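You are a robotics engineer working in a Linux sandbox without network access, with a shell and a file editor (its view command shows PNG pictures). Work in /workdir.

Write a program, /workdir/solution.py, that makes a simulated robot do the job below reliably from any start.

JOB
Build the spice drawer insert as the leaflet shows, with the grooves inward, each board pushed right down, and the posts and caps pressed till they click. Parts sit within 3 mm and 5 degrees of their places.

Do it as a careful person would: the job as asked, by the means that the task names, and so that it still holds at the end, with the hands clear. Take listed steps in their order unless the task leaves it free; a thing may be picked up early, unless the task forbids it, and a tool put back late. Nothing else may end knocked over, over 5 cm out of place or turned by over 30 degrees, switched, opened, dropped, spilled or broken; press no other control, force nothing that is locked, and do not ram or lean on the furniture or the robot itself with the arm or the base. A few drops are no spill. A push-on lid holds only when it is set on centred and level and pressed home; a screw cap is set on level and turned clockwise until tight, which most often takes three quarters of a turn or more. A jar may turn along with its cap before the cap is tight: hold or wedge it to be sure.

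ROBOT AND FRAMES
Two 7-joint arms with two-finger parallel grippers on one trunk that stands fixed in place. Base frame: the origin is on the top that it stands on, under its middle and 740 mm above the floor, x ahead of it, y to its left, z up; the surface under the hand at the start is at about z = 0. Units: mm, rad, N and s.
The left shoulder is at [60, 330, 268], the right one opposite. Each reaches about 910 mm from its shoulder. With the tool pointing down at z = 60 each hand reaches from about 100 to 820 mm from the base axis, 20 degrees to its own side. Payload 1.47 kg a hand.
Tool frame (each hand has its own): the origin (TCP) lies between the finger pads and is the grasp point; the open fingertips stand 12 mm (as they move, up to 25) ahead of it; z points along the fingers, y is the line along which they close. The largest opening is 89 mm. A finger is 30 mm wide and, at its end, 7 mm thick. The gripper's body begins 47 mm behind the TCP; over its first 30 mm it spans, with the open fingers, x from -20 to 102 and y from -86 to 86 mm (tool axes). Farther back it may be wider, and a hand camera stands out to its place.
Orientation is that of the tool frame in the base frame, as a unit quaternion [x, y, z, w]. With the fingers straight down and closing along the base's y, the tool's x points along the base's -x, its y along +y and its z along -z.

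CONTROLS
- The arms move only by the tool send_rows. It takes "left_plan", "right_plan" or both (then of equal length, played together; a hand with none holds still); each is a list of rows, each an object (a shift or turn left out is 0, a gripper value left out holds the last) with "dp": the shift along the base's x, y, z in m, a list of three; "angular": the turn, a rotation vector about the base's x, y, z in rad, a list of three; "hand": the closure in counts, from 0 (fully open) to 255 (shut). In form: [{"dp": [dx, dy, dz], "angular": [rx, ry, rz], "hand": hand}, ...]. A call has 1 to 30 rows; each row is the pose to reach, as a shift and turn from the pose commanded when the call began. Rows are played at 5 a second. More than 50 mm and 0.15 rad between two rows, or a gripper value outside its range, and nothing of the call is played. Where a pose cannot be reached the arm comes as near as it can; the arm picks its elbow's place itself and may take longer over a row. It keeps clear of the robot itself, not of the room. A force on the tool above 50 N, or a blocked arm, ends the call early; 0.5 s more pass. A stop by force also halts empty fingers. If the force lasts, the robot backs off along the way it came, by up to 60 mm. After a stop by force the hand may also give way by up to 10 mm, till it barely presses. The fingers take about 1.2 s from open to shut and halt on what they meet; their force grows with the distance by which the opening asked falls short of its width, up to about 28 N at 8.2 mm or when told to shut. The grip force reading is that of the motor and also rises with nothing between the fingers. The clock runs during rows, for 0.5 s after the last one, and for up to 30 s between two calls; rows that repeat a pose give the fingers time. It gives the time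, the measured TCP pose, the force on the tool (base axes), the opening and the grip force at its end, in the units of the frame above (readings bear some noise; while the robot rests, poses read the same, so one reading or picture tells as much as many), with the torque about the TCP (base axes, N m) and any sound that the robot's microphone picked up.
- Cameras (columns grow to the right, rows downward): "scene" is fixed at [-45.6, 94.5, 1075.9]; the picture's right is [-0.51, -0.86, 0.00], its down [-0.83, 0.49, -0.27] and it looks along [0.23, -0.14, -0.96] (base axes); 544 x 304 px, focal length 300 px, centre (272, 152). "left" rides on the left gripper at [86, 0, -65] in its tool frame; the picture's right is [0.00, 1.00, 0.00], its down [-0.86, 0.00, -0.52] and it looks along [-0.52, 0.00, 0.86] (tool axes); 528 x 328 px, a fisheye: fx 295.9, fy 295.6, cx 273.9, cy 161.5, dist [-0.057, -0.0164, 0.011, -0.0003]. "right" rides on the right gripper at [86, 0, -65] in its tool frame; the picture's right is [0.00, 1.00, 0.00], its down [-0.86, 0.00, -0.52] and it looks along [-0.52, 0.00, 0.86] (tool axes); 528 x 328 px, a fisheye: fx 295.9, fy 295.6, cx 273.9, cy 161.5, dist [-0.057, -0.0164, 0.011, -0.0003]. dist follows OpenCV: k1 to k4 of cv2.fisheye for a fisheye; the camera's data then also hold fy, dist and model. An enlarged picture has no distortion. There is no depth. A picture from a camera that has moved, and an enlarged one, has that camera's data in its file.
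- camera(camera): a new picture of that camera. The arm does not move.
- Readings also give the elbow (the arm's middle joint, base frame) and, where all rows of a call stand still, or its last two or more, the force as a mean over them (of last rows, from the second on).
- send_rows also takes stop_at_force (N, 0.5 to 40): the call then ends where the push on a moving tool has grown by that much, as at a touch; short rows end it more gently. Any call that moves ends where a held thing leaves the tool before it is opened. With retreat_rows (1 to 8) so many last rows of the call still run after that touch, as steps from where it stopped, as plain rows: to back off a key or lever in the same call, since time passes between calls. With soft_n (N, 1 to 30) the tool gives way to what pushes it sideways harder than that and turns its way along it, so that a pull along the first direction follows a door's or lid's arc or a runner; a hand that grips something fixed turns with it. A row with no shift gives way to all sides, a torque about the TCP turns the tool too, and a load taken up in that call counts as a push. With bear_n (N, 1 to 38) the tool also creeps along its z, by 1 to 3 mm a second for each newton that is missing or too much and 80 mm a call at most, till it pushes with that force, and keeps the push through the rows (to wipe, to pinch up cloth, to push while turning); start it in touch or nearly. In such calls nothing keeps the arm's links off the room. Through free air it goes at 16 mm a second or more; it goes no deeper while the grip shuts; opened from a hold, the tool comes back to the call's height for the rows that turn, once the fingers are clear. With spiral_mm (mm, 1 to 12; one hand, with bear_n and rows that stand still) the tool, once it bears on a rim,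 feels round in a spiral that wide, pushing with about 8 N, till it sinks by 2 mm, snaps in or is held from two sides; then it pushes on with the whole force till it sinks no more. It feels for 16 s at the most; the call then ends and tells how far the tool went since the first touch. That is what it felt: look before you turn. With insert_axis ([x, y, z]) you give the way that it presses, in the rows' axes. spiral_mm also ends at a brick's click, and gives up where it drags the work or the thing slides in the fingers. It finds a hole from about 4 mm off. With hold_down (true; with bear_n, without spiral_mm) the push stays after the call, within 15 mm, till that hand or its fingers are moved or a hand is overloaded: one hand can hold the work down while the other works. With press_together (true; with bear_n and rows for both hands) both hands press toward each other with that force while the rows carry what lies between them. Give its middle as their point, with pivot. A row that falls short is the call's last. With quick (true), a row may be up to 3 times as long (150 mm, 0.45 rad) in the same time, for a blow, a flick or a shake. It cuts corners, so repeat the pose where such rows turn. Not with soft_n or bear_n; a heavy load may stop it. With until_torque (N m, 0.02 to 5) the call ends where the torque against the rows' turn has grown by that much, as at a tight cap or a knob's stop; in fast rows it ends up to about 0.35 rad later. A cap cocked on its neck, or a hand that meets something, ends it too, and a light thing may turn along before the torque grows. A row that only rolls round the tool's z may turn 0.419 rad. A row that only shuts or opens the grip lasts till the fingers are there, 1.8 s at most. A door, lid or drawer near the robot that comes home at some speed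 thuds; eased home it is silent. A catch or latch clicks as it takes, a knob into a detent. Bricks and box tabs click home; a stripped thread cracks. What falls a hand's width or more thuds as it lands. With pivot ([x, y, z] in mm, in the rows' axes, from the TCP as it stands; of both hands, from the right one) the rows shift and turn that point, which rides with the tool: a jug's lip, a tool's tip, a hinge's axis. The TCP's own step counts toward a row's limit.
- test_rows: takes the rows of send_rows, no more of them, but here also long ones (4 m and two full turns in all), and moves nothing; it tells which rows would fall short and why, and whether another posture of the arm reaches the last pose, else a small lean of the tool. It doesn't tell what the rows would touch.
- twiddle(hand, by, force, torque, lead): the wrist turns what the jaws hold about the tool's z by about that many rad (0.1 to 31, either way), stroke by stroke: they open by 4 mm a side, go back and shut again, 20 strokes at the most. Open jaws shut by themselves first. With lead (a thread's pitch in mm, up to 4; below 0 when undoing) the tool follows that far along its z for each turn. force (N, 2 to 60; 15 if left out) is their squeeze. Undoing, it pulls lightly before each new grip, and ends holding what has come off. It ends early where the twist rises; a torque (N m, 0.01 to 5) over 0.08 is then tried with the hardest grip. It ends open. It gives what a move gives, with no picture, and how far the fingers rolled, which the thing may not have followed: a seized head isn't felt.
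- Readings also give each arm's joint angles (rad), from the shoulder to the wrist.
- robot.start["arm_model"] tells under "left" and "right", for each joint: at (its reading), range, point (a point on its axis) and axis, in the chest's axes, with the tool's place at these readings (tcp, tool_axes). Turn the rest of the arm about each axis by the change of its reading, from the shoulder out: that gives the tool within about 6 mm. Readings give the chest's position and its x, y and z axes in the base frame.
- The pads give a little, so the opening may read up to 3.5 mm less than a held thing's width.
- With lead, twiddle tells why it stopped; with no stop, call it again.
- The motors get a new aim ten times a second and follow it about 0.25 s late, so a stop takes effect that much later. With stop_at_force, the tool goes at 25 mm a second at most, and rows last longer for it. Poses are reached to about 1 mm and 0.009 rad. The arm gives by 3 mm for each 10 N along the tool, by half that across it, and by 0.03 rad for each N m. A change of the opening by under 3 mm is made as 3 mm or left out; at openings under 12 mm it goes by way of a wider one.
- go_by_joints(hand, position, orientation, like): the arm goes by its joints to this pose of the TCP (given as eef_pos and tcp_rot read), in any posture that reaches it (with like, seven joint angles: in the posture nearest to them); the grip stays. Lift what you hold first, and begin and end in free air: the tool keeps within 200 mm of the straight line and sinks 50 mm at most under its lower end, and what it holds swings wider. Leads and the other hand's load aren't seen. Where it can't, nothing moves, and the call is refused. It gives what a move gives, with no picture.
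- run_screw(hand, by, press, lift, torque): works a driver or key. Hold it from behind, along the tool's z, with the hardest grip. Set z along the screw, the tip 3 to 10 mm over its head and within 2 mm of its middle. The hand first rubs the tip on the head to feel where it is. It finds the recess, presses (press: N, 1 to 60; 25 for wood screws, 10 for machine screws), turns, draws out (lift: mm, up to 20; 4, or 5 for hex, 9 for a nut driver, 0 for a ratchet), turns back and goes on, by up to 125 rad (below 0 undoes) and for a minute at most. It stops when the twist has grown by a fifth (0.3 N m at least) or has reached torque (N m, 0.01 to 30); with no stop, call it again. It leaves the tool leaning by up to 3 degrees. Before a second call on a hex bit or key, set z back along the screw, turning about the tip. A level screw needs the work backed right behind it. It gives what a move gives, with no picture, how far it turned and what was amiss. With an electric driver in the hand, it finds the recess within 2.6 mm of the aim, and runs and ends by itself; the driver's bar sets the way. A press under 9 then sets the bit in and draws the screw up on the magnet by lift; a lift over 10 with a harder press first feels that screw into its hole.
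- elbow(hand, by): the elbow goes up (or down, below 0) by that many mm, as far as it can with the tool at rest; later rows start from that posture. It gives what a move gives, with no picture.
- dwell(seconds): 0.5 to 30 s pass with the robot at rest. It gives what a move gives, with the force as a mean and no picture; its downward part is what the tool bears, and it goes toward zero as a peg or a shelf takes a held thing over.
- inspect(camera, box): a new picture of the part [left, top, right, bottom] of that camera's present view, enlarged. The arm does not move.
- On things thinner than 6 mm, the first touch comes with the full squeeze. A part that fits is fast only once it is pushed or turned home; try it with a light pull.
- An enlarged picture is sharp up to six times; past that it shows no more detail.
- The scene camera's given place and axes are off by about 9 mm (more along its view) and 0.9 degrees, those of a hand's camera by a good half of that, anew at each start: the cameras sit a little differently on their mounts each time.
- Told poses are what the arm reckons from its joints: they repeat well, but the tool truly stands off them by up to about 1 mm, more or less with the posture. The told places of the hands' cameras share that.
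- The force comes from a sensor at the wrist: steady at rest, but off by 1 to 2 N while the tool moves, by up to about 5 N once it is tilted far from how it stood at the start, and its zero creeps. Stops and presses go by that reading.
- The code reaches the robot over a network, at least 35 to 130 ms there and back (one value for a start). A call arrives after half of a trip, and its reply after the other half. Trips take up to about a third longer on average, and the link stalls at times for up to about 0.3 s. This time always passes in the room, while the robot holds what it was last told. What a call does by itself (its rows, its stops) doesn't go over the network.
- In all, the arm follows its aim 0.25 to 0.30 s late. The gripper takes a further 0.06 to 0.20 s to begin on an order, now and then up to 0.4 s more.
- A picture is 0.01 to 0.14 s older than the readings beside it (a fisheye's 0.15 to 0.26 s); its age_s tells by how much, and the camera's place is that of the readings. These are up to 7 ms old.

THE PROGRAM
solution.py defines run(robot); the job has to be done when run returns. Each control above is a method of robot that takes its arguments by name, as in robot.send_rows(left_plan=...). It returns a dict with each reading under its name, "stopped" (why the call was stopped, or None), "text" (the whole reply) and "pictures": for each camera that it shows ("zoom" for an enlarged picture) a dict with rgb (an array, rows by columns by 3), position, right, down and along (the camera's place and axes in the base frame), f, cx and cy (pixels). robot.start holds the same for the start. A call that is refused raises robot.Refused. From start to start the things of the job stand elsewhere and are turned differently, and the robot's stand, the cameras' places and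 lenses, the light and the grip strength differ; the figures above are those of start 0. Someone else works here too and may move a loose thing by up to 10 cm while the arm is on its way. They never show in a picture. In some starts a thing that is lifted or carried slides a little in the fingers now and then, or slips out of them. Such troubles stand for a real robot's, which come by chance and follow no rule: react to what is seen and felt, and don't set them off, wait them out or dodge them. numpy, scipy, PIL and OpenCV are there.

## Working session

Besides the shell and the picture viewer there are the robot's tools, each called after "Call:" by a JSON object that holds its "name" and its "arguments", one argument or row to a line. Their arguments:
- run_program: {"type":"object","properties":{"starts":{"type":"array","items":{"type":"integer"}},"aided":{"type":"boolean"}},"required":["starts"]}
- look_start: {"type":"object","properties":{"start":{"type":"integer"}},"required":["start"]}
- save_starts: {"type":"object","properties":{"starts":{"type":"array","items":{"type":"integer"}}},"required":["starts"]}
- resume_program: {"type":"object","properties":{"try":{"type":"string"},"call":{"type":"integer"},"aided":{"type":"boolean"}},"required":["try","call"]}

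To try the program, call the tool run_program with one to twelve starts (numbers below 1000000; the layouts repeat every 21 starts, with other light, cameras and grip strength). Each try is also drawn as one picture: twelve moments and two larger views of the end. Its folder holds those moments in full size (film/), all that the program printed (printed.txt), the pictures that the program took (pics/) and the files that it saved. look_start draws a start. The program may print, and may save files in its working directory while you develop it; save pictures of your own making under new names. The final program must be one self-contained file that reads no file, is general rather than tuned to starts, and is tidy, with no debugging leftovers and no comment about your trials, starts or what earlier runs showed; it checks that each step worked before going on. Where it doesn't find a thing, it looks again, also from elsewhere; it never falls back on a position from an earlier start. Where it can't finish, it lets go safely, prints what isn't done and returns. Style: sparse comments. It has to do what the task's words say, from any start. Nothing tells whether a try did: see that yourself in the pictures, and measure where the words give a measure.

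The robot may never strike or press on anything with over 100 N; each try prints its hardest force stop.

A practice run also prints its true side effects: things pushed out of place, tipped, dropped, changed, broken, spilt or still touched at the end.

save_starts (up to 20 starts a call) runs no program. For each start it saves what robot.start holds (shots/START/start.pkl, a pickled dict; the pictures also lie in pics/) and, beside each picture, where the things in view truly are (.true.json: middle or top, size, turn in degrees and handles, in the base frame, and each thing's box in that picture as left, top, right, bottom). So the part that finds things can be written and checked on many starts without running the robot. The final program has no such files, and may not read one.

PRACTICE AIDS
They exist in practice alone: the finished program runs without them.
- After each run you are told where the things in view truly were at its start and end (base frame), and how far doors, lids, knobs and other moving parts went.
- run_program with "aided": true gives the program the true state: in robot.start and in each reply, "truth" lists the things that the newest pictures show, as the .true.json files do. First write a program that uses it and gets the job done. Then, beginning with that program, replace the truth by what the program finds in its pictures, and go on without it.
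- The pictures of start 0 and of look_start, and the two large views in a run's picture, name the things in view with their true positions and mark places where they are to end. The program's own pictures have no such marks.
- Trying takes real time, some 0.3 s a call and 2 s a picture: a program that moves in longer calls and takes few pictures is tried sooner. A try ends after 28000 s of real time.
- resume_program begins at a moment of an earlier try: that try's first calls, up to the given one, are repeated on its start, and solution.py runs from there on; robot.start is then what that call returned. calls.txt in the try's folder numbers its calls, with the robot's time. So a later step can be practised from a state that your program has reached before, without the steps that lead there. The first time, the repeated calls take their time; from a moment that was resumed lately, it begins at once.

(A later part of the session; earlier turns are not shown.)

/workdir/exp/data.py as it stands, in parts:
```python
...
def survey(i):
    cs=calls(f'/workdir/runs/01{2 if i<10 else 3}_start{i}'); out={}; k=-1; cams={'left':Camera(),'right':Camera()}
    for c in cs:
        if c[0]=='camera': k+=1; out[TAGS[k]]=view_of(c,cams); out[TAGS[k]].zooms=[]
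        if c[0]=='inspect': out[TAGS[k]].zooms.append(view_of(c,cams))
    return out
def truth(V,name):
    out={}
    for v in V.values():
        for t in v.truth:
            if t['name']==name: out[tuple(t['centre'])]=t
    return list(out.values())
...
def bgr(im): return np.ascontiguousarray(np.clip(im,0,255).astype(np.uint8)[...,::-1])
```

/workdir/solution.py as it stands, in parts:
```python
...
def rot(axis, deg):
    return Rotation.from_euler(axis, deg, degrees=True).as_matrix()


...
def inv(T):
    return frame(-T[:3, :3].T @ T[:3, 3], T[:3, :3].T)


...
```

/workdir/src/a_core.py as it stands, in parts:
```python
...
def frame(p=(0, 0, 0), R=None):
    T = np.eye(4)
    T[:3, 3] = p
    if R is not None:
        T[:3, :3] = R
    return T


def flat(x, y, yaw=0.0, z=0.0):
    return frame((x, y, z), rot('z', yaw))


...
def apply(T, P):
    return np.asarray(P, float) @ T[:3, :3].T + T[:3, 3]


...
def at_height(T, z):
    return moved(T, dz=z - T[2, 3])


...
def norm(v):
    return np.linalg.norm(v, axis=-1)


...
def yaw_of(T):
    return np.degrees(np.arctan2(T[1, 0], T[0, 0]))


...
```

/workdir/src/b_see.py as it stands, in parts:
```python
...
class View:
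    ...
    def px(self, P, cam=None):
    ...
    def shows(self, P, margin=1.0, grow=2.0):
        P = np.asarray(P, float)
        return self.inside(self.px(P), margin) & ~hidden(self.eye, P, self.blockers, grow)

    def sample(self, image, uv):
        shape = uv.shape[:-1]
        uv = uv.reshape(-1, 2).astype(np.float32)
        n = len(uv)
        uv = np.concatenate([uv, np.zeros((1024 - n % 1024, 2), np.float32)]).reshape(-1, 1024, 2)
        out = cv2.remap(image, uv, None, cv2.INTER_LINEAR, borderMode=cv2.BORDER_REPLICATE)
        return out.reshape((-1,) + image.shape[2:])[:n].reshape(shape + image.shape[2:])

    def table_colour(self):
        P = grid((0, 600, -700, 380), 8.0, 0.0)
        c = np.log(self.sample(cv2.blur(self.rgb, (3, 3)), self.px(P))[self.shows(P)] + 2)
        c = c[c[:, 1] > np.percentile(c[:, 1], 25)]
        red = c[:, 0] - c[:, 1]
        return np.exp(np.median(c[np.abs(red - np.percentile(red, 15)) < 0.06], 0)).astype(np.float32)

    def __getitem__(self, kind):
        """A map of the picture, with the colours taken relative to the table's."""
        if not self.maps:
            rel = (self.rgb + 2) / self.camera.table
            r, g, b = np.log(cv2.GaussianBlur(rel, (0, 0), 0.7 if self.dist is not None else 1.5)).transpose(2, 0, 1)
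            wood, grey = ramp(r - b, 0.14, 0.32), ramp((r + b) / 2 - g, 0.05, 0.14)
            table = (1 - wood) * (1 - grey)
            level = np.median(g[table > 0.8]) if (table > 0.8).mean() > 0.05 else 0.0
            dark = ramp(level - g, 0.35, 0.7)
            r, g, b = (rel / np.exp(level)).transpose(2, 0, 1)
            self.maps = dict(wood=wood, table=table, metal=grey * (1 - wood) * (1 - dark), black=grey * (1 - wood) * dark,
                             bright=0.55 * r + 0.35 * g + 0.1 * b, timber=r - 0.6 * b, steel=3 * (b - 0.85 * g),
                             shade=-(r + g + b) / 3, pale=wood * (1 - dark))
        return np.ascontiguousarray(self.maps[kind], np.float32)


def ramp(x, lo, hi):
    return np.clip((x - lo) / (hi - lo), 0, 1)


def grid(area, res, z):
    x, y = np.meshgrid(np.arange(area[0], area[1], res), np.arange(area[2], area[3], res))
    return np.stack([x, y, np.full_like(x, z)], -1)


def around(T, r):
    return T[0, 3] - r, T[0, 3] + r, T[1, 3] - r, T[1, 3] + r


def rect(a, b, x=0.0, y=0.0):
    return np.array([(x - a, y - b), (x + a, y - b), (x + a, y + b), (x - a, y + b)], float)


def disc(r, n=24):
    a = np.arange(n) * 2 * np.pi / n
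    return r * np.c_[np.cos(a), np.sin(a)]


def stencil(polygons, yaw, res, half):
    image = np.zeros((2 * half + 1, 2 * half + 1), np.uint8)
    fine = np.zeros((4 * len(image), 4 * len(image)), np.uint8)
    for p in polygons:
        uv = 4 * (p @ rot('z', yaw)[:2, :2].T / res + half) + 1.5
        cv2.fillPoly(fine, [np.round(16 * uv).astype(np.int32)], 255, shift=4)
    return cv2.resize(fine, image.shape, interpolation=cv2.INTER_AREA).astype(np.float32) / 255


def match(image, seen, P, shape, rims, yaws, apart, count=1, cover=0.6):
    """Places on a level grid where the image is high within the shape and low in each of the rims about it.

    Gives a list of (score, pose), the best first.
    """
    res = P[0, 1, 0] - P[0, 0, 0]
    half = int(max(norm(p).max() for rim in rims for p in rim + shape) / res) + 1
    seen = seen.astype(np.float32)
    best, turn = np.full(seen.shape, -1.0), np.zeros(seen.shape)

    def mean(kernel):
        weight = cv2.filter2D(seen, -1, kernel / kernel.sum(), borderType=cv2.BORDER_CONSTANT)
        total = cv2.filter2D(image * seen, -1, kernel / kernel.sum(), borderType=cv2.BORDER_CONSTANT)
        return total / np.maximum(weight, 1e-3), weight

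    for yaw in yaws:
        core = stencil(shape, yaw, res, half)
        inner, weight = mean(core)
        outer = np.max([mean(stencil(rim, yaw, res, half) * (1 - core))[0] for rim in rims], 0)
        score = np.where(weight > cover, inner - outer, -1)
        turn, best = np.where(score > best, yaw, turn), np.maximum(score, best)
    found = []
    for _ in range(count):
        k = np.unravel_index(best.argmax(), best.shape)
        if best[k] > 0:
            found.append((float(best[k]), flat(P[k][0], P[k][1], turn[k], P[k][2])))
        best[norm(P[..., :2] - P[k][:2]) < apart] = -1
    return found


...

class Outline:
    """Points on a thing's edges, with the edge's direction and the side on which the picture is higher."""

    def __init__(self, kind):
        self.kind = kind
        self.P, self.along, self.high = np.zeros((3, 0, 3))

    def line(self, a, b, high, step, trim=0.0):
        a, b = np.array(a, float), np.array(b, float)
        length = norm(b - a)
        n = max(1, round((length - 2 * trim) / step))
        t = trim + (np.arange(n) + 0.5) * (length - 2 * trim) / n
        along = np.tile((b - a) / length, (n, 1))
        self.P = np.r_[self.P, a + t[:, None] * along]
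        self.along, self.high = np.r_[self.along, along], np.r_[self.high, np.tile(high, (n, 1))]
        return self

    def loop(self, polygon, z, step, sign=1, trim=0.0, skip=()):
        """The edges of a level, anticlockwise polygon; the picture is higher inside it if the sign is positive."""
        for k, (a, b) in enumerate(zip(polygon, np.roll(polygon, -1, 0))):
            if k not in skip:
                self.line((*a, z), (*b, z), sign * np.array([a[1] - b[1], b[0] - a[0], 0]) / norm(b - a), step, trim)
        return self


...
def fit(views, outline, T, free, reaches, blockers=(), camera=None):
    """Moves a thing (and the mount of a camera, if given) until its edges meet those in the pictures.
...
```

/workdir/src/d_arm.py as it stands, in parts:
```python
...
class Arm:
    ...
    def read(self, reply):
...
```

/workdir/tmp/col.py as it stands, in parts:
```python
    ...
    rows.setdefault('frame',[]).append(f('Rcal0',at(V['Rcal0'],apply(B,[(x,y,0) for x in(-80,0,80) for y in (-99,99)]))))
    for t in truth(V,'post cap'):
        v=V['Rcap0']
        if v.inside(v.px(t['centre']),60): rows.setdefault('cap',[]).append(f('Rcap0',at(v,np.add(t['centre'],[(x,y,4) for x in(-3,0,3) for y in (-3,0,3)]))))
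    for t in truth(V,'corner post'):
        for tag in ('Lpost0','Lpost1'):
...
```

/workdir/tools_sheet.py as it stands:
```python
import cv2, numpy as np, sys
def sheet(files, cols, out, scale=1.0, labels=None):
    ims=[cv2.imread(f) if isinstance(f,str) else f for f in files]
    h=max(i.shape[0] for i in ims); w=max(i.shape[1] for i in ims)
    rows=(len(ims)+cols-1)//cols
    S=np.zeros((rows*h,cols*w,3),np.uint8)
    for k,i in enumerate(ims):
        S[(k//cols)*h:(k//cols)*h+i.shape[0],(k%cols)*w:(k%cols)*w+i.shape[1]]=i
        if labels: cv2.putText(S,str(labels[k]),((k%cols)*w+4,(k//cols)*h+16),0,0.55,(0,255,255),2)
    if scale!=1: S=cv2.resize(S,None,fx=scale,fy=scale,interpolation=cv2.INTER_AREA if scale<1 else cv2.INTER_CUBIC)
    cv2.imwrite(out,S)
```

```bash
cd /workdir && python - <<'E'
s=open('src/b_see.py').read()
a=s.index('def match('); b=s.index('class Outline')
s=s[:a]+'''def match(image, seen, P, cores, rims, yaws, apart, count=1):
    """Places on a level grid where the image is high within all cores and low in all rims, as (score, pose)."""
    res = P[0, 1, 0] - P[0, 0, 0]
    half = int(max(norm(p).max() for p in cores + rims) / res) + 1
    seen = seen.astype(np.float32)
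    best, turn = np.full(seen.shape, -1.0), np.zeros(seen.shape)

    def mean(kernel, unseen):
        weight = cv2.filter2D(seen, -1, kernel / kernel.sum(), borderType=cv2.BORDER_CONSTANT)
        total = cv2.filter2D(image * seen, -1, kernel / kernel.sum(), borderType=cv2.BORDER_CONSTANT)
        return np.where(weight > 0.5, total / np.maximum(weight, 0.5), unseen)

    for yaw in yaws:
        outside = 1 - stencil(cores, yaw, res, half)
        score = (np.min([mean(stencil([p], yaw, res, half), -9) for p in cores], 0)
                 - np.max([mean(stencil([p], yaw, res, half) * outside, 9) for p in rims], 0))
        turn, best = np.where(score > best, yaw, turn), np.maximum(score, best)
    found = []
    for _ in range(count):
        k = np.unravel_index(best.argmax(), best.shape)
        if best[k] > 0:
            found.append((float(best[k]), flat(P[k][0], P[k][1], turn[k], P[k][2])))
        best[norm(P[..., :2] - P[k][:2]) < apart] = -1
    return found


def scan(view, kind, area, res, z, *args):
    P = grid(area, res, z)
    return match(view.sample(view[kind], view.px(P)), view.shows(P), P, *args)


'''+s[b:]
s=s.replace("timber=r - 0.6 * b","timber=r - 0.75 * b")
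s=s.replace("""    image = np.zeros((2 * half + 1, 2 * half + 1), np.uint8)
    fine = np.zeros((4 * len(image), 4 * len(image)), np.uint8)
""","""    size = 2 * half + 1
    fine = np.zeros((4 * size, 4 * size), np.uint8)
""").replace("cv2.resize(fine, image.shape,","cv2.resize(fine, (size, size),")
s=s.replace("""    def table_colour(self):""","""    def mean(self, kind, P):
        \"\"\"The mean of a map over those of the points that show.\"\"\"
        P = np.asarray(P, float).reshape(-1, 3)
        P = P[self.shows(P)]
        return float(self.sample(self[kind], self.px(P)).mean()) if len(P) else np.nan

    def table_colour(self):""")
s=s.replace("dark = ramp(level - g, 0.35, 0.7)\n","dark, redness = ramp(level - g, 0.35, 0.7), r - g - 0.2 * (g - level)\n").replace("pale=wood * (1 - dark))","pale=wood * (1 - dark), redness=redness)")
open('src/b_see.py','w').write(s)
E
cat > src/c_parts.py <<'E'
# ---------------------------------------------------------------- the parts

LEVEL = (0, 1, 5)
SOCKETS = np.array([(135, 95), (-135, 95), (-135, -95), (135, -95)], float)
BASE_TOP = 12.0

BASE_EDGES = Outline('bright').loop(rect(150, 110), 0, 5, trim=2).loop(rect(128, 88), 0.3, 5, -1, trim=2)
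for corner in SOCKETS:
    BASE_EDGES.loop(rect(6.4, 6.4, *corner), 0, 2.2, -1, trim=2)


def spot_base(view):
    found = scan(view, 'pale', (-60, 700, -560, 200), 5.0, BASE_TOP, [rect(150, 110)], [rect(168, 128)], range(0, 180, 3), 100)
    return found[0][1] if found and found[0][0] > 0.45 else None


class Board:
    """A kind of board. Its frame lies in the middle of the top edge, with x along it and y out of the grooved face."""

    def __init__(self, name, length, thick, height, grooves=(), slots=()):
        self.name, self.length, self.thick, self.height, self.grooves = name, length, thick, height, grooves
        self.body = (-length / 2, -thick / 2, -height), (length / 2, thick / 2, 0)
        a, b = length / 2, thick / 2
        self.plain = Outline('timber').loop(rect(a, b), 0, 4, trim=1, skip=(1, 3)).loop(rect(a, b), 0, 0.5, trim=1, skip=(0, 2))
        self.edges = Outline('timber')
        ends = [-a] + [x + s * 4.5 for x in slots for s in (-1, 1)] + [a]
        for x0, x1 in zip(ends[::2], ends[1::2]):
            top = rect((x1 - x0) / 2, b, (x0 + x1) / 2)
            self.edges.loop(top, 0, 0.6, trim=1, skip=(0, 2)).loop(top, 0, 2.5, trim=1, skip=(1, 2, 3) if grooves else (1, 3))
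        if grooves:
            ends = [-a] + [x + s * 3.25 for x in grooves for s in (-1, 1)] + [a]
            for x0, x1 in zip(ends[::2], ends[1::2]):
                self.edges.line((x0, b, 0), (x1, b, 0), (0, -1, 0), 2.5, 1)
            for x in grooves:
                self.edges.loop(rect(3.25, 1.5, x, b - 1.5), 0, 0.4, -1, trim=0.7, skip=(2,))

    def spot(self, view, area, yaws, count=1):
        a, b = self.length / 2, self.thick / 2
        cores = [rect(a / 3, b, x) for x in (-a / 1.5, 0, a / 1.5)]
        rims = [rect(a, 1.5, 0, s * (b + 3)) for s in (1, -1)] + [rect(5, b, s * (a + 6), 0) for s in (1, -1)]
        found = scan(view, 'timber', area, 2.0, self.height - 1, cores, rims, yaws, 20, 3 * count)
        line = grid((-a, a, 0, 1), 4.0, 0.0)
        return [(score, T) for score, T in found
                if score > 0.1 and (view.mean('redness', apply(T, line)) > 0.37) == (self.thick < 6)][:count]

    def measure(self, views, T):
        """The board's pose with its grooves on the right side, or None."""
        T, share = fit(views, self.plain, T, LEVEL, (4, 2, 1.2))
        if self.grooves:
            lean = 0.0
            for x, s in itertools.product(self.grooves, (1, -1)):
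                notch = grid((-1.5, 1.6, s * 2.7 - 0.5, s * 2.7 + 0.6), 0.5, 0.0)
                spots = [[apply(T, notch + (x + dx, 0, 0)) for dx in (-8, 0, 8)] for _ in views]
                lean += s * np.nansum([v.mean('bright', p) + v.mean('bright', r) - 2 * v.mean('bright', q) for v, (p, q, r) in zip(views, spots)])
            self.lean = lean
            if abs(lean) < 0.2:
                return None
            T = T @ flat(0, 0, 0 if lean > 0 else 180)
        T, share = fit(views, self.edges, T, LEVEL, (1.5, 1))
        self.share = share
        return T if share > 0.6 else None


LONG_SIDE = Board('long side', 256, 8, 55, grooves=(-65, 0, 65))
SHORT_SIDE = Board('short side', 176, 8, 55, grooves=(-31, 31))
LONG_DIVIDER = Board('long divider', 266, 5, 50, slots=(-65, 0, 65))
SHORT_DIVIDER = Board('short divider', 186, 5, 50)


def board_direction(view, area):
    """The direction in which most wooden edges run at the height of the boards' tops."""
    P = grid(area, 2.0, 52.0)
    image = view.sample(view['timber'] * view['wood'], view.px(P))
    weight = cv2.erode(view.shows(P).astype(np.uint8), np.ones((5, 5)))
    g = (cv2.Scharr(image, -1, 1, 0) + 1j * cv2.Scharr(image, -1, 0, 1)) * weight
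    return np.degrees(np.angle((g ** 4 / (np.abs(g) ** 2 + 1e-6)).sum())) / 4


E
cat > tmp/t6.py <<'E'
exec(open('/workdir/exp/data.py').read())
M=pickle.load(open('tmp/mounts.pkl','rb'))
for i in range(20):
    V=survey(i); V['Rcal0'].camera.mount,T=M[i,'right']; t0=time.time(); line=f'{i:2d}'
    for tag,kinds in (('Rlong',(LONG_SIDE,LONG_DIVIDER,SHORT_SIDE,SHORT_DIVIDER)),('Rshort',(SHORT_SIDE,SHORT_DIVIDER,LONG_SIDE,LONG_DIVIDER))):
        v=V[tag]; e=v.eye; area=(e[0]-220,e[0]+220,e[1]-180,e[1]+140); d=board_direction(v,area); line+=f' | {d:.1f}'
        for k in kinds:
            tr=np.array([t['centre'] for t in truth(V,k.name)])
            for sc,T in k.spot(v,area,[d+q+s for q in (0,90) for s in (-1,0,1)],3):
                Q=k.measure([v],T)
                if Q is None: line+=f' [{k.name[0]+k.name.split()[1][0]} {sc:.2f} rej]'; continue
                err=(tr[:,:2]-Q[:2,3]); err=err[norm(err).argmin()]
                line+=f' {k.name[0]+k.name.split()[1][0]}:{sc:.2f},{norm(err):.1f},{k.share:.2f}'+(f',{yaw_of(Q):.0f}({abs(k.lean):.1f})' if k.grooves else '')
    print(line,round(time.time()-t0,1))
E
python tmp/t6.py
```

```text
 0 | -0.6 ls:0.46,0.7,0.84,180(3.5) ls:0.41,0.5,0.82,180(2.8) [ls 0.10 rej] ld:0.20,0.8,0.89 ld:0.17,1.0,0.86 [ss 0.14 rej] ss:0.13,399.7,0.72,180(0.4) ss:0.12,434.7,0.75,180(0.5) sd:0.14,574.5,0.90 sd:0.14,539.5,0.94 | -0.7 ss:0.63,0.5,0.81,-0(3.5) ss:0.56,0.7,0.88,180(4.9) [ss 0.13 rej] sd:0.28,0.8,1.00 sd:0.26,0.8,0.99 sd:0.21,1.1,0.91 [ls 0.35 rej] [ls 0.31 rej] [ls 0.18 rej] 2.5
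 1 | 1.3 ls:0.42,2.1,0.81,-180(2.4) ls:0.40,1.5,0.73,180(3.4) [ls 0.11 rej] ld:0.21,1.9,0.90 ld:0.17,2.1,0.86 ss:0.12,405.8,0.71,180(1.3) [ss 0.12 rej] [ss 0.11 rej] sd:0.14,574.4,0.87 sd:0.14,544.5,0.96 sd:0.12,539.7,0.93 | 2.2 ss:0.47,1.7,0.77,-0(3.2) ss:0.43,1.6,0.89,-180(3.9) [ss 0.14 rej] sd:0.25,1.7,1.00 sd:0.23,1.6,0.97 sd:0.17,1.8,0.99 [ls 0.24 rej] [ls 0.22 rej] [ls 0.14 rej] 2.6
 2 | -1.4 ls:0.43,2.3,0.88,180(4.5) ls:0.42,2.3,0.85,180(3.3) [ls 0.11 rej] ld:0.21,2.6,0.87 ld:0.19,2.5,0.91 ld:0.11,32.0,0.66 ss:0.18,397.9,0.75,180(0.9) ss:0.14,432.9,0.76,180(0.6) ss:0.13,437.9,0.76,180(1.1) sd:0.13,572.5,0.90 sd:0.12,537.6,0.97 sd:0.12,576.2,0.91 | -1.0 [ss 0.33 rej] ss:0.26,0.8,0.61,-180(4.5) [ss 0.17 rej] sd:0.32,0.6,0.99 sd:0.26,0.2,0.91 sd:0.26,0.5,0.94 [ls 0.18 rej] [ls 0.15 rej] [ls 0.13 rej] 2.6
 3 | 1.0 ls:0.49,2.9,0.81,-180(3.1) ls:0.42,3.0,0.77,-180(2.3) [ls 0.18 rej] ld:0.23,4.0,0.83 ld:0.22,4.5,0.86 ld:0.11,68.5,0.68 [ss 0.14 rej] ss:0.13,438.7,0.71,180(1.4) [ss 0.13 rej] sd:0.15,541.5,0.92 sd:0.12,574.2,0.92 sd:0.12,538.6,0.92 | 2.1 ss:0.61,1.5,0.80,0(3.8) ss:0.57,1.2,0.79,-180(4.7) [ss 0.14 rej] sd:0.30,2.1,0.97 sd:0.25,2.3,0.88 sd:0.24,2.5,0.97 [ls 0.35 rej] [ls 0.31 rej] ls:0.19,441.0,0.63,0(4.4) [ld 0.16 rej] [ld 0.13 rej] 2.7
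 4 | -0.8 ls:0.51,0.9,0.84,180(3.9) ls:0.36,0.8,0.85,180(3.5) [ls 0.14 rej] ld:0.21,0.6,0.86 ld:0.20,0.7,0.89 ld:0.11,31.9,0.64 ss:0.15,400.2,0.75,180(1.7) ss:0.14,435.2,0.73,180(1.7) [ss 0.11 rej] sd:0.15,575.1,0.89 sd:0.13,543.8,0.97 sd:0.10,540.0,0.93 | -0.6 ss:0.51,0.6,0.95,0(3.8) ss:0.45,0.7,0.92,-180(5.1) [ss 0.15 rej] sd:0.31,0.8,1.00 sd:0.30,0.7,1.00 sd:0.25,1.1,0.92 [ls 0.30 rej] [ls 0.24 rej] [ls 0.17 rej] [ld 0.13 rej] 2.8
 5 | -1.5 ls:0.51,1.6,0.88,180(4.0) ls:0.39,1.6,0.86,180(3.2) [ls 0.18 rej] ld:0.25,2.0,0.89 ld:0.22,1.9,0.86 ld:0.11,34.5,0.65 ss:0.18,434.2,0.77,-180(2.5) [ss 0.16 rej] ss:0.14,399.1,0.73,180(0.5) sd:0.16,574.0,0.89 sd:0.16,538.9,0.92 sd:0.16,542.5,0.94 | -1.4 ss:0.61,1.2,0.96,0(4.4) ss:0.50,1.2,0.91,-180(6.0) [ss 0.14 rej] sd:0.28,1.4,1.00 sd:0.25,1.4,0.97 sd:0.20,1.8,0.91 [ls 0.33 rej] [ls 0.27 rej] [ls 0.18 rej] 2.8
 6 | -0.7 ls:0.44,0.7,0.79,-180(4.6) ls:0.37,0.5,0.84,-180(3.4) [ls 0.10 rej] ld:0.24,0.9,0.91 ld:0.17,1.1,0.86 ld:0.10,33.7,0.75 [ss 0.12 rej] ss:0.12,434.5,0.74,-180(2.1) [ss 0.12 rej] sd:0.14,539.1,0.94 sd:0.14,577.5,0.89 sd:0.12,573.8,0.88 | -0.9 ss:0.67,0.5,0.94,0(4.1) ss:0.54,0.6,0.93,-180(5.0) [ss 0.16 rej] sd:0.29,0.9,1.00 sd:0.28,0.9,0.94 sd:0.23,1.2,0.91 [ls 0.36 rej] [ls 0.28 rej] [ls 0.18 rej] [ld 0.14 rej] 2.9
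 7 | -0.4 ls:0.49,1.7,0.87,-180(4.5) ls:0.42,1.7,0.86,-180(3.7) [ls 0.12 rej] ld:0.21,1.3,0.88 ld:0.21,1.5,0.86 ld:0.11,34.1,0.64 ss:0.15,401.1,0.75,-180(1.4) [ss 0.12 rej] [ss 0.11 rej] sd:0.14,540.8,0.93 sd:0.14,575.9,0.88 sd:0.13,544.6,0.94 | -0.5 ss:0.63,1.5,0.96,0(4.9) ss:0.54,1.6,0.90,-180(6.1) sd:0.31,1.8,1.00 sd:0.29,1.5,0.99 sd:0.23,1.5,0.92 [ls 0.35 rej] [ls 0.29 rej] [ls 0.20 rej] [ld 0.11 rej] 2.6
 8 | -0.4 ls:0.45,2.7,0.87,180(4.8) ls:0.38,2.6,0.85,180(3.8) [ls 0.13 rej] ld:0.23,2.5,0.89 ld:0.20,2.5,0.87 ss:0.12,402.6,0.74,180(0.9) ss:0.12,437.6,0.77,180(1.2) [ss 0.11 rej] sd:0.14,542.3,0.94 sd:0.13,577.4,0.89 sd:0.11,546.1,0.96 | -0.2 ss:0.61,0.6,0.96,-0(4.5) ss:0.59,0.7,0.91,-180(6.1) [ss 0.12 rej] sd:0.29,0.5,0.97 sd:0.27,0.6,0.99 sd:0.22,0.8,0.91 [ls 0.34 rej] [ls 0.32 rej] [ls 0.18 rej] [ld 0.11 rej] 2.8
 9 | 1.8 ls:0.50,1.6,0.83,180(4.0) ls:0.40,1.8,0.79,180(3.2) ls:0.16,15.2,0.60,-0(0.7) ld:0.17,1.6,0.86 ld:0.17,1.7,0.91 ss:0.19,438.6,0.76,180(1.0) ss:0.15,398.6,0.62,-0(0.2) ss:0.13,433.8,0.69,-0(1.0) sd:0.14,538.4,0.97 sd:0.13,573.5,0.88 | 3.5 [ss 0.34 rej] ss:0.33,2.0,0.95,-0(4.6) [ss 0.20 rej] sd:0.12,2.4,0.96 sd:0.11,9.0,0.82 sd:0.10,5.7,0.91 [ls 0.17 rej] [ls 0.16 rej] 2.7
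10 | -0.5 ls:0.54,0.5,0.88,180(5.2) ls:0.43,0.4,0.87,180(4.1) [ls 0.15 rej] ld:0.23,0.8,0.91 ld:0.23,1.0,0.86 ss:0.17,399.8,0.70,180(0.3) ss:0.12,434.6,0.76,180(2.6) [ss 0.11 rej] sd:0.16,574.0,0.90 sd:0.15,544.3,0.95 sd:0.13,539.2,0.97 | -0.2 ss:0.62,2.1,0.94,0(3.8) ss:0.56,2.5,0.89,-180(5.5) sd:0.30,1.8,1.00 sd:0.26,2.1,0.95 sd:0.23,1.8,0.92 [ls 0.34 rej] [ls 0.30 rej] [ls 0.19 rej] [ld 0.11 rej] 2.6
11 | 0.0 ls:0.50,1.0,0.88,180(4.1) ls:0.41,0.9,0.87,-180(3.4) [ls 0.13 rej] ld:0.25,1.0,0.89 ld:0.20,1.2,0.86 ld:0.10,37.2,0.68 ss:0.11,400.9,0.76,180(0.5) [ss 0.11 rej] sd:0.15,541.0,0.91 sd:0.13,576.1,0.90 sd:0.11,544.6,0.96 | 0.1 ss:0.55,0.8,0.95,0(4.2) ss:0.51,0.9,0.94,-180(5.4) sd:0.33,0.7,0.99 sd:0.30,0.6,0.96 sd:0.25,0.4,0.94 [ls 0.32 rej] [ls 0.27 rej] [ls 0.18 rej] [ld 0.13 rej] 2.6
12 | -2.0 ls:0.41,0.7,0.87,-180(3.8) ls:0.34,0.7,0.87,-180(4.8) [ls 0.11 rej] ld:0.16,0.5,0.86 ld:0.13,0.7,0.89 ld:0.11,34.1,0.71 ss:0.19,400.6,0.75,-180(1.4) ss:0.14,435.6,0.69,0(1.2) [ss 0.14 rej] sd:0.13,574.7,0.90 sd:0.11,545.1,0.95 sd:0.10,540.0,0.92 | -2.4 ss:0.48,1.3,0.96,0(4.2) ss:0.38,1.3,0.90,-180(5.7) [ss 0.18 rej] sd:0.20,1.7,0.91 sd:0.20,1.5,0.97 sd:0.17,4.5,0.92 [ls 0.23 rej] [ls 0.19 rej] [ls 0.12 rej] [ld 0.11 rej] 2.7
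13 | 0.0 ls:0.51,0.0,0.70,-180(4.1) ls:0.43,0.8,0.86,-180(3.6) ld:0.24,0.6,0.89 ld:0.21,0.4,0.86 ld:0.10,33.3,0.67 ss:0.13,399.8,0.74,-180(1.2) [ss 0.13 rej] ss:0.12,435.1,0.70,-180(1.3) sd:0.14,543.6,0.96 sd:0.13,575.2,0.89 sd:0.12,539.9,0.92 | -0.0 ss:0.63,0.7,0.94,0(4.5) ss:0.59,0.6,0.89,-180(5.5) sd:0.32,0.7,0.99 sd:0.28,0.9,1.00 sd:0.27,0.8,0.92 [ls 0.34 rej] [ls 0.32 rej] [ls 0.18 rej] [ld 0.15 rej] [ld 0.14 rej] 2.7
14 | 1.7 ls:0.53,0.9,0.71,-180(3.6) ls:0.36,0.9,0.74,180(3.2) [ls 0.15 rej] ld:0.19,1.0,0.86 ld:0.18,1.0,0.90 ld:0.12,36.2,0.71 ss:0.22,440.8,0.62,-180(0.4) ss:0.16,407.4,0.72,180(0.8) [ss 0.16 rej] sd:0.13,540.8,0.96 sd:0.13,575.8,0.89 | 2.8 ss:0.46,1.6,0.91,-0(3.9) ss:0.40,1.5,0.89,-180(5.0) ss:0.16,11.0,0.64,-180(1.4) sd:0.25,1.4,0.99 sd:0.18,1.3,0.97 sd:0.16,13.8,0.88 [ls 0.25 rej] [ls 0.18 rej] [ls 0.14 rej] 2.6
15 | -0.4 ls:0.49,1.7,0.88,-180(4.6) ls:0.38,1.9,0.87,-180(4.1) [ls 0.12 rej] ld:0.25,1.3,0.86 ld:0.23,1.5,0.91 ld:0.10,25.8,0.73 ss:0.14,436.6,0.76,-180(1.5) ss:0.12,401.9,0.74,-180(1.3) sd:0.16,576.3,0.91 sd:0.14,545.6,0.92 sd:0.14,541.4,0.95 | -0.9 ss:0.67,1.8,0.95,0(4.7) ss:0.63,1.7,0.95,-180(6.3) [ss 0.16 rej] sd:0.37,2.0,0.97 sd:0.26,1.7,0.97 sd:0.25,1.8,0.91 [ls 0.25 rej] [ls 0.19 rej] [ls 0.13 rej] [ld 0.12 rej] ld:0.11,538.5,0.61 2.6
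16 | -0.5 ls:0.47,0.9,0.86,-180(4.4) ls:0.42,0.8,0.87,180(3.7) [ls 0.14 rej] ld:0.21,1.1,0.89 ld:0.19,1.3,0.86 ld:0.12,17.6,0.73 ss:0.14,434.6,0.69,-0(1.1) ss:0.14,399.4,0.75,180(2.1) sd:0.12,539.1,0.92 sd:0.12,544.3,0.97 sd:0.11,574.0,0.88 | -0.8 ss:0.62,0.9,0.95,-0(4.2) ss:0.54,1.1,0.93,-180(5.3) sd:0.31,0.4,0.99 sd:0.26,0.8,0.98 sd:0.24,0.4,0.92 [ls 0.33 rej] [ls 0.29 rej] [ls 0.19 rej] [ld 0.11 rej] 2.6
17 | 0.4 ls:0.57,2.5,0.86,180(5.1) ls:0.43,2.4,0.86,180(4.1) [ls 0.13 rej] ld:0.22,2.4,0.89 ld:0.21,2.5,0.86 ld:0.14,32.0,0.65 [ss 0.14 rej] ss:0.13,440.9,0.68,-0(1.4) ss:0.13,408.2,0.75,180(0.8) sd:0.14,576.4,0.90 sd:0.12,546.5,0.94 sd:0.11,541.4,0.91 | 1.0 ss:0.61,0.9,0.94,-0(5.0) ss:0.56,0.9,0.93,180(6.4) [ss 0.13 rej] sd:0.29,0.3,0.97 sd:0.28,0.3,0.95 sd:0.20,0.6,0.93 [ls 0.32 rej] [ls 0.29 rej] [ls 0.16 rej] 2.7
18 | -1.6 ls:0.50,0.9,0.87,180(5.1) ls:0.36,0.9,0.89,180(4.1) ls:0.16,16.1,0.63,-0(0.3) ld:0.18,1.1,0.87 ld:0.16,1.1,0.89 ss:0.22,435.3,0.75,180(1.2) ss:0.17,400.3,0.76,180(2.0) ss:0.15,442.9,0.64,-0(1.0) sd:0.14,574.7,0.91 sd:0.12,539.8,0.92 | -2.5 ss:0.41,1.3,0.95,-0(4.1) ss:0.37,1.5,0.90,-180(5.8) ss:0.17,12.5,0.62,-180(0.8) sd:0.25,1.2,1.00 sd:0.23,1.2,0.97 sd:0.21,1.8,0.93 [ls 0.22 rej] [ls 0.18 rej] [ls 0.13 rej] 2.7
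19 | -1.9 ls:0.34,0.6,0.88,-180(3.9) ls:0.33,0.7,0.86,180(3.0) [ls 0.11 rej] ld:0.15,0.6,0.90 ld:0.13,0.7,0.86 ss:0.19,435.2,0.76,-180(1.5) ss:0.17,443.9,0.63,-0(0.2) ss:0.17,400.3,0.75,180(0.8) sd:0.12,574.8,0.88 sd:0.12,578.4,0.89 sd:0.11,539.8,0.94 | -1.7 ss:0.46,1.4,0.93,0(3.5) ss:0.33,1.7,0.89,-180(4.8) sd:0.23,1.4,0.99 sd:0.20,1.3,0.99 sd:0.19,1.3,0.92 [ls 0.25 rej] [ls 0.17 rej] [ls 0.13 rej] 2.6
```

```bash
cd /workdir && python - <<'E'
s=open('src/c_parts.py').read()
a=s.index('    def spot(self'); b=s.index('LONG_SIDE =')
s=s[:a]+'''    def spot(self, view, area, yaws, count):
        a, b = self.length / 2, self.thick / 2
        cores = [rect(a / 3, b, x) for x in (-a / 1.5, 0, a / 1.5)]
        rims = [rect(a, 1.5, 0, s * (b + 3)) for s in (1, -1)]
        rims += [rect(4, b, s * (a + x), 0) for s in (1, -1) for x in (5, 18)]
        line = grid((-a, a, 0, 1), 4.0, 0.0)
        return [(score, self, T) for score, T in scan(view, 'timber', area, 2.0, self.height - 1, cores, rims, yaws, 20, count)
                if score > 0.09 and (view.mean('redness', apply(T, line)) > 0.37) == (self.thick < 6)]

    def measure(self, views, T):
        """The pose of the upright board, turned so that its grooves fit, or None."""
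        T, _ = fit(views, self.plain, T, LEVEL, (4, 2, 1.2))
        if self.grooves:
            notches = 0.0
            for view, x, s in itertools.product(views, self.grooves, (1, -1)):
                notch = grid((x - 1.5, x + 1.6, s * 2.7 - 0.5, s * 2.7 + 0.6), 0.5, 0.0)
                before, at, after = (view.mean('bright', apply(T, notch + (dx, 0, 0))) for dx in (-8, 0, 8))
                notches += s * np.nan_to_num(before + after - 2 * at)
            if abs(notches) < 0.5:
                return None
            T = T @ flat(0, 0, 0 if notches > 0 else 180)
        T, share = fit(views, self.edges, T, LEVEL, (1.5, 1))
        return T if share > 0.6 else None


'''+s[b:]
a=s.index('def board_direction')
s=s[:a].rstrip()+'''
BOARDS = LONG_SIDE, SHORT_SIDE, LONG_DIVIDER, SHORT_DIVIDER


def spot_boards(view, area):
    """The upright boards within the area, as (kind, pose)."""
    P = grid(area, 2.0, 52.0)
    image = view.sample(view['timber'], view.px(P))
    image = cv2.morphologyEx(cv2.GaussianBlur(image, (0, 0), 0.7), cv2.MORPH_TOPHAT, np.ones((6, 6)))
    weight = cv2.erode(view.shows(P).astype(np.uint8), np.ones((7, 7))) * view.sample(view['wood'], view.px(P))
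    slope = (cv2.Scharr(image, -1, 1, 0) + 1j * cv2.Scharr(image, -1, 0, 1)) * weight
    yaw = np.degrees(np.angle((slope ** 2).sum())) / 2 + 90
    found = []
    for _, kind, T in sorted((c for kind in BOARDS for c in kind.spot(view, area, yaw + np.arange(-2, 3), 6)), key=lambda c: -c[0]):
        offsets = [apply(inv(other), T[:3, 3]) for _, other in found]
        if not any(abs(x) < 170 and abs(y) < 22 for x, y, _ in offsets):
            found.append((kind, T))
    return found


'''
open('src/c_parts.py','w').write(s)
E
cat > tmp/t6.py <<'E'
exec(open('/workdir/exp/data.py').read())
M=pickle.load(open('tmp/mounts.pkl','rb'))
for i in range(20):
    V=survey(i); V['Rcal0'].camera.mount,T=M[i,'right']; t0=time.time(); line=f'{i:2d}'
    for tag in ('Rlong','Rshort','Rcal0','Rcap0'):
        v=V[tag]; e=v.eye; area=(e[0]-250,e[0]+250,e[1]-180,e[1]+140); line+=' |'
        for k,T in spot_boards(v,area):
            tr=np.array([t['centre'] for t in truth(V,k.name)]); n=k.name[0]+k.name.split()[1][0]
            Q=k.measure([v],T)
            if Q is None: line+=f' [{n}]'; continue
            err=norm(tr[:,:2]-Q[:2,3]).min()
            line+=' '+n+('' if err<4 else f'({err:.0f})')+('' if not k.grooves else '+' if Q[1,1]>0 else '-')
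    print(line,round(time.time()-t0,1))
E
python tmp/t6.py
```

```text
 0 | ls- ls- ld ld | ss+ ss- sd sd sd | | sd sd sd 5.9
 1 | ls- ls- ld ld | ss+ ss- sd sd sd | | sd sd sd 5.7
 2 | ls- ls- ld ld | [ss] sd ss- sd sd | | sd sd 5.6
 3 | ls- ls- ld(5) ld [ss] | ss+ ss- sd sd sd | | sd sd 5.6
 4 | ls- ls- ld ld [ss] | ss+ ss- sd sd sd | | sd sd sd 5.6
 5 | ls- ls- ld ld | ss+ ss- sd sd sd | | sd sd sd 5.6
 6 | ls- ls- ld ld | ss+ ss- sd sd sd | | sd sd sd 5.6
 7 | ls- ls- ld ld | ss+ ss- sd sd sd | | sd sd sd 5.5
 8 | ls- ls- ld ld [ss] | ss+ ss- sd sd sd | | sd(5) sd(5) sd(5) 5.6
 9 | ls- ls- ld ld | ss+ ss- sd sd sd | | sd sd sd 5.4
10 | ls- ls- ld ld | ss+ ss- sd sd sd | | sd sd sd 5.4
11 | ls- ls- ld ld | ss+ ss- sd sd sd | | sd sd 5.7
12 | ls- ls- ld ld | ss+ ss- sd sd sd | | sd sd sd 5.7
13 | ls- ls- ld ld | ss+ ss- sd sd sd | | sd sd sd 5.8
14 | ls- ls- ld ld | ss+ ss- sd sd sd | | sd sd sd 5.7
15 | ls- ls- ld ld | ss+ ss- sd sd sd | | sd sd 5.7
16 | ls- ls- ld ld | ss+ ss- sd sd sd | | sd sd sd 5.6
17 | ls- ls- ld ld | ss+ ss- sd sd sd | | sd sd 5.7
18 | ls- ls- ld ld [ss] | ss+ ss- sd sd sd | | sd sd sd 5.7
19 | ls- ls- ld ld | ss+ ss- sd sd sd | | sd sd sd 5.7
```

```bash
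cd /workdir && cat > tmp/t7.py <<'E'
exec(open('/workdir/exp/data.py').read())
V=survey(2); v=V['Rshort']; W=survey(5)['Rlong']
sheet([bgr(v.rgb),bgr(np.dstack([v['timber']*200]*3)),bgr(np.dstack([v['bright']*100]*3))],3,'tmp/s.png',1)
E
python tmp/t7.py
```

```text
(no output)
```

View /workdir/tmp/s.png

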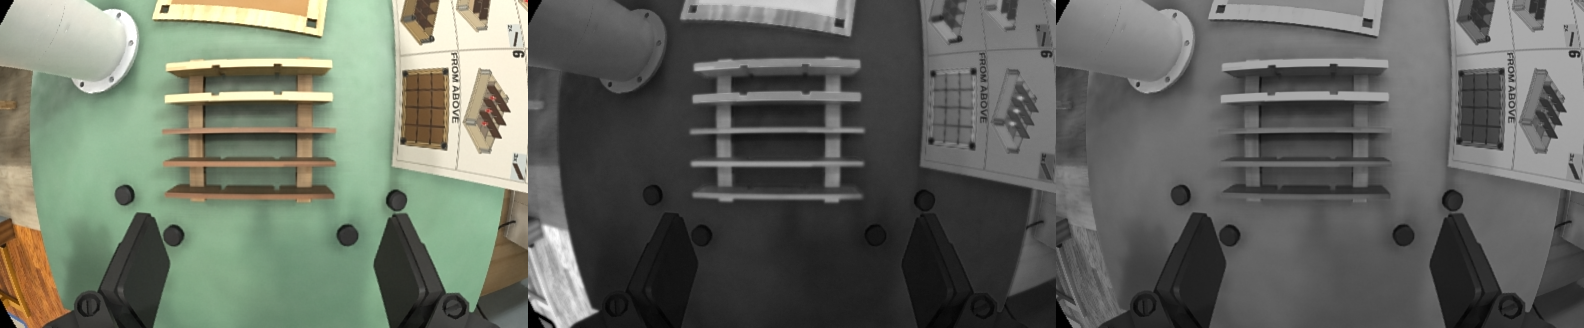

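```bash
cd /workdir && python - <<'E'
s=open('src/c_parts.py').read()
s=s.replace("""        self.plain = Outline('timber')""","""        self.map = 'bright' if grooves else 'timber'
        self.plain = Outline(self.map)""").replace("self.edges = Outline('timber')","self.edges = Outline(self.map)").replace("scan(view, 'timber', area, 2.0","scan(view, self.map, area, 2.0")
s=s.replace("""                if score > 0.09 and (view.mean('redness', apply(T, line)) > 0.37) == (self.thick < 6)]""","""                if score > (0.2 if self.grooves else 0.09) and view.mean('wood', apply(T, line)) > 0.3
                and (view.mean('redness', apply(T, line)) < 0.37) == bool(self.grooves)]""")
s+='''class Small:
    """A post or a cap in one of its attitudes. Its frame lies under its middle, on what it rests on."""

    def __init__(self, name, kind, top, cores, rims, period, edges, body, least):
        self.name, self.map, self.top, self.cores, self.rims = name, kind, top, cores, rims
        self.period, self.edges, self.body, self.least = period, edges, body, least

    def spot(self, view, area, floor=0.0, count=6, res=2.0, yaws=None):
        yaws = np.arange(0, max(self.period, 1), 12) if yaws is None else yaws
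        found = scan(view, self.map, area, res, floor + self.top, self.cores, self.rims, yaws, 20, count)
        return [(score, at_height(T, floor)) for score, T in found if score > self.least]

    def measure(self, views, T, reach=9.0, swing=15):
        """The pose of the part if it shows about there, or None."""
        yaws = yaw_of(T) + (np.arange(-swing, swing + 1, 5) if self.period else np.zeros(1))
        found = self.spot(views[0], around(T, reach + 50), T[2, 3], 3, 1.0, yaws)
        found = [Q for _, Q in found if norm(Q[:2, 3] - T[:2, 3]) < 1.5 * reach]
        if not found:
            return None
        fits = [fit(views, self.edges, Q, LEVEL if self.period else (0, 1), (3, 1.5, 0.8, 0.6)) for Q in self.guesses(found[0])]
        T, self.share = max(fits, key=lambda f: f[1])
        self.shares = [f[1] for f in fits]
        return T if self.share > 0.55 else None

    def guesses(self, T):
        return [T] if self.period < 180 else [T @ flat(0, 0, yaw) @ frame((-2, 0, 0)) for yaw in (0, 180)]


RAIL, CORE = 3.125, 5.75
CROSS = Outline('steel')
for yaw in (0, 90, 180, 270):
    CROSS.loop(rect(RAIL, RAIL, 11 - RAIL, 11 - RAIL) @ rot('z', yaw)[:2, :2].T, 68, 0.5, trim=1.2)

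LYING_EDGES = Outline('steel').loop(rect(5.5, CORE, -32), 11 + CORE, 0.4, trim=1, skip=(1,))
for y in (11 - RAIL, RAIL - 11):
    LYING_EDGES.loop(rect(28.5, RAIL, 2, y), 22, 0.4, trim=1, skip=(0, 2))
    LYING_EDGES.line((-26, np.sign(y) * 11, 22), (30, np.sign(y) * 11, 22), (0, -np.sign(y), 0), 2)

STANDING = Small('post', 'metal', 68, [rect(4, 4)] + [rect(2.5, 2.5, x, y) for x in (8, -8) for y in (8, -8)],
                 [rect(2, 13, x, 0) for x in (16, -16)] + [rect(13, 2, 0, y) for y in (16, -16)], 90, CROSS,
                 ((-11, -11, 0), (11, 11, 75)), 0.3)
LYING = Small('post', 'metal', 20, [rect(14, 10, x) for x in (-14, 14)],
              [rect(30, 3, 0, y) for y in (22, -22)] + [rect(3, 14, x, 0) for x in (47, -47)], 180, LYING_EDGES,
              ((-37.5, -11, 0), (37.5, 11, 22)), 0.3)
CAP = Small('cap', 'black', 11, [disc(11)], [disc(22)], 0, Outline('shade').loop(disc(13.5, 48), 12, 1),
            ((-13.5, -13.5, 0), (13.5, 13.5, 15)), 0.3)


'''
open('src/c_parts.py','w').write(s)
E
cat > tmp/t8.py <<'E'
exec(open('/workdir/exp/data.py').read())
M=pickle.load(open('tmp/mounts.pkl','rb'))
ims=[]
for i in range(20):
    V=survey(i); V['Rcal0'].camera.mount,T=M[i,'right']; V['Lcal0'].camera.mount,T=M[i,'left']; t0=time.time(); line=f'{i:2d}'
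    for tag,kinds,area in (('Lpost0',(LYING,STANDING),(200,680,-20,420)),('Lpost1',(LYING,STANDING),(-80,400,-20,420)),('Rcap0',(CAP,),(150,680,-780,-380)),('Rcap1',(CAP,),(-80,400,-780,-380))):
        v=V[tag]; line+=' |'
        for k in kinds:
            tr=np.array([t['centre'] for t in truth(V,'post cap' if k is CAP else 'corner post')])
            for sc,T in k.spot(v,area):
                err=norm(tr[:,:2]-T[:2,3]).min(); line+=f" {'LSC'[(LYING,STANDING,CAP).index(k)]}{sc*100:.0f}"+(f'@{T[0,3]:.0f},{T[1,3]:.0f}' if err>8 else '')
    print(line)
E
python tmp/t8.py
```

```text
 0 | L100@504,206 L36@502,226 L36@304,188 S77 | L100 L99 L43@342,194 L36@206,270 S92 | C92 C92 C91@414,-616 C89 C30@314,-464 C30@272,-464 | C92 C86 C84
 1 | L99@574,126 L98 L97 | L99 L96 L53@8,36 L41@30,30 | C88 C87 C86 C81@510,-544 | C88 C87
 2 | L100@536,88 L97 L95@238,268 L38@524,104 | L99 L35 S89 | C92 C90@400,-584 C90 | C89 C78
 3 | L98 L97 L91@242,278 L38@500,136 L32@350,328 | L99 L90 L88 L72@32,28 L62@4,36 L43@104,180 | C89@252,-688 C89 C87 | C91@254,-690 C90 C88
 4 | L97 L97 L31@314,232 | L98 L96 L96 L41@310,236 L36@154,258 | C90 C88 C86 C45@318,-498 C40@306,-462 C36@270,-464 | C92 C91 C90 C90 C31@64,-780
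 5 | L99 L99 L34@552,132 L32@340,246 | L98 L97 L48@328,272 L34@26,38 L31@0,44 | C90 C90 C76@446,-536 C34@306,-464 C34@318,-500 C31@266,-466 | C92 C91 C78
 6 | L99 L99@406,308 L63@224,286 | L100 L99 L98 L56@28,34 L40@2,40 L33@314,288 | C91@548,-570 C90 C89 C37@320,-780 C36@198,-780 C36@368,-498 | C92 C91 C31@2,-780
 7 | L100@346,252 L99 L36@366,256 | L100 L99 L98 L63@24,32 L51@0,38 L43@190,296 | C92@364,-638 C91 C90 C90 C48@590,-780 C44@446,-780 | C91 C83 C79 C42@-26,-780 C38@364,-780 C36@-6,-780
 8 | L99 L87 L41@342,240 L36@242,270 L35@544,132 | L99 L67@30,28 L64@10,36 L58@306,246 L48@-10,38 L38@208,194 S90 | C91 C89 C89@484,-598 C85 C37@322,-464 C36@278,-466 | C91 C91 C33@36,-780 C33@78,-780 C31@128,-780
 9 | L99 L99 | L100 L99 L99 L78@30,30 L60@4,38 L33@248,264 | C90 C63 C60@476,-516 C46@316,-462 C37@270,-462 C36@588,-780 | C91 C66 C36@354,-780
10 | L100 L99@556,134 L36@240,188 L35@536,136 S79 | L99 L99 L60@12,36 L50@32,30 L42@-8,40 L41@302,238 S87 | C92@368,-602 C90 C77 C36@488,-780 C36@336,-780 C36@274,-780 | C91 C90
11 | L99 L97 L32@242,186 S59 | L99 L59@32,30 L47@10,38 L38@328,292 L36@274,192 S73 | C91 C89 C60@424,-480 C34@318,-500 | C91 C83 C54 C41@356,-780 C38@-30,-780 C35@162,-780
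12 | L98@498,240 L97 L34@482,228 L33@294,188 L32@310,270 S85 | L97 L96 L36@330,196 S84 | C92 C91 C90 C63@460,-476 C50@622,-780 C48@588,-780 | C91 C40@312,-780 C39@274,-780 C39@110,-780 C38@196,-780 C38@76,-780
13 | L95 L94@276,296 L32@244,188 S67@268,188 | L98 L98@262,298 L56@30,36 L45@4,42 L35@270,194 L34@74,190 S81 | C93 C91@466,-680 C90 C38@316,-498 C37@586,-780 C36@474,-780 | C90 C89 C41@-32,-780 C40@344,-780 C39@176,-780 C38@120,-780
14 | L100 L100 L97 L33@510,266 L31@524,158 | L99 L47@26,38 | C91 C90 C68@412,-504 C37@320,-498 C35@236,-500 C35@318,-462 | C90 C88 C38@64,-780 C37@-28,-780 C37@168,-780 C36@94,-780
15 | L99 L31 S77 | L99 L98 L89 L67@30,30 L60@-2,38 L37@132,142 | C92 C89@252,-558 C89 C49@150,-466 C42@340,-780 C42@590,-780 | C92 C90 C88@250,-558 C69 C41@-26,-780 C41@170,-780
16 | L99 L98 L37@374,186 L32@378,240 S90@382,188 | L99 L98 L74@28,28 L65@0,36 L38@340,316 S32@318,330 | C91 C86 C78@404,-536 C36@312,-462 C35@274,-466 C34@448,-780 | C93 C90 C86 C31@28,-780 C30@-28,-780
17 | L100 L99 L97 L36@488,238 | L100 L99 L97@310,248 L65@26,28 L63@0,36 L37@42,154 | C91 C90 C64 C37@272,-780 C36@300,-780 C36@188,-780 | C93 C92 C92 C45@-28,-780 C36@16,-780 C35@-8,-780
18 | L100@530,174 L100 L99 L39@224,256 L34@332,260 L32@518,158 | L99 L98@312,282 L39@30,32 L32@324,266 L30@0,40 S31@286,280 | C91 C90 C90 C86@434,-562 C39@312,-498 C33@190,-780 | C83 C76 C46@-30,-780 C38@36,-780 C36@6,-780 C33@108,-780
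19 | L100 L97 L39@294,188 S91 | L99 L98 L41@330,194 L32@102,208 S86 | C93 C92 C92@388,-628 C88 C40@624,-780 C37@478,-780 | C91 C90 C35@2,-780 C31@308,-780 C31@80,-780 C30@112,-780
```

```bash
cd /workdir && cat >> exp/data.py <<'E'
def draw(v,outline,T,scale=1,im=None,col=(0,0,255)):
    if im is None: im=cv2.resize(bgr(v.rgb),None,fx=scale,fy=scale,interpolation=cv2.INTER_CUBIC)
    for u in v.px(apply(T,outline.P)):
        if np.abs(u).max()<3000: cv2.circle(im,tuple(np.round(((u+.5)*scale-.5)*16).astype(int)),12,col,-1,cv2.LINE_AA,4)
    return im
E
cat > tmp/t9.py <<'E'
exec(open('/workdir/exp/data.py').read())
M=pickle.load(open('tmp/mounts.pkl','rb'))
ims=[];lb=[];st={}
for i in range(20):
    V=survey(i); V['Rcal0'].camera.mount,T=M[i,'right']; V['Lcal0'].camera.mount,T=M[i,'left']
    for tag,kinds,area in (('Lpost0',(LYING,STANDING),(200,680,-20,420)),('Lpost1',(LYING,STANDING),(-80,400,50,420)),('Rcap1',(CAP,),(-80,400,-760,-380))):
        v=V[tag]
        for k in kinds:
            for sc,T in k.spot(v,area):
                if sc<.55: continue
                for z in v.zooms:
                    if norm(z.px(T[:3,3]+(0,0,k.top))-264)<130:
                        Q=k.measure([z],T); n='LSC'[(LYING,STANDING,CAP).index(k)]
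                        st.setdefault(n,[]).append((k.share,min(k.shares)) if Q is not None else (0,0))
                        if Q is None or i in(0,6,8): ims.append(cv2.resize(draw(z,k.edges,Q if Q is not None else T),(396,396),interpolation=cv2.INTER_AREA)); lb.append(f'{i} {n} {Q is not None} {np.round(k.shares,2)}')
for n,s in st.items(): s=np.array(s); print(n,len(s),np.percentile(s,[0,10,50,90,100],axis=0).T, np.sort(s[:,0]-s[:,1])[:5])
sheet(ims[:16],4,'tmp/s.png',1,lb)
E
python tmp/t9.py
```

```text
S 8 [[0.   0.   0.66 0.75 0.75]
 [0.   0.   0.66 0.75 0.75]] [0. 0. 0. 0. 0.]
L 51 [[0.   0.57 0.68 0.72 0.85]
 [0.   0.17 0.3  0.42 0.49]] [0.   0.   0.18 0.2  0.21]
C 36 [[0.6  0.61 0.71 0.9  0.93]
 [0.6  0.61 0.71 0.9  0.93]] [0. 0. 0. 0. 0.]
```

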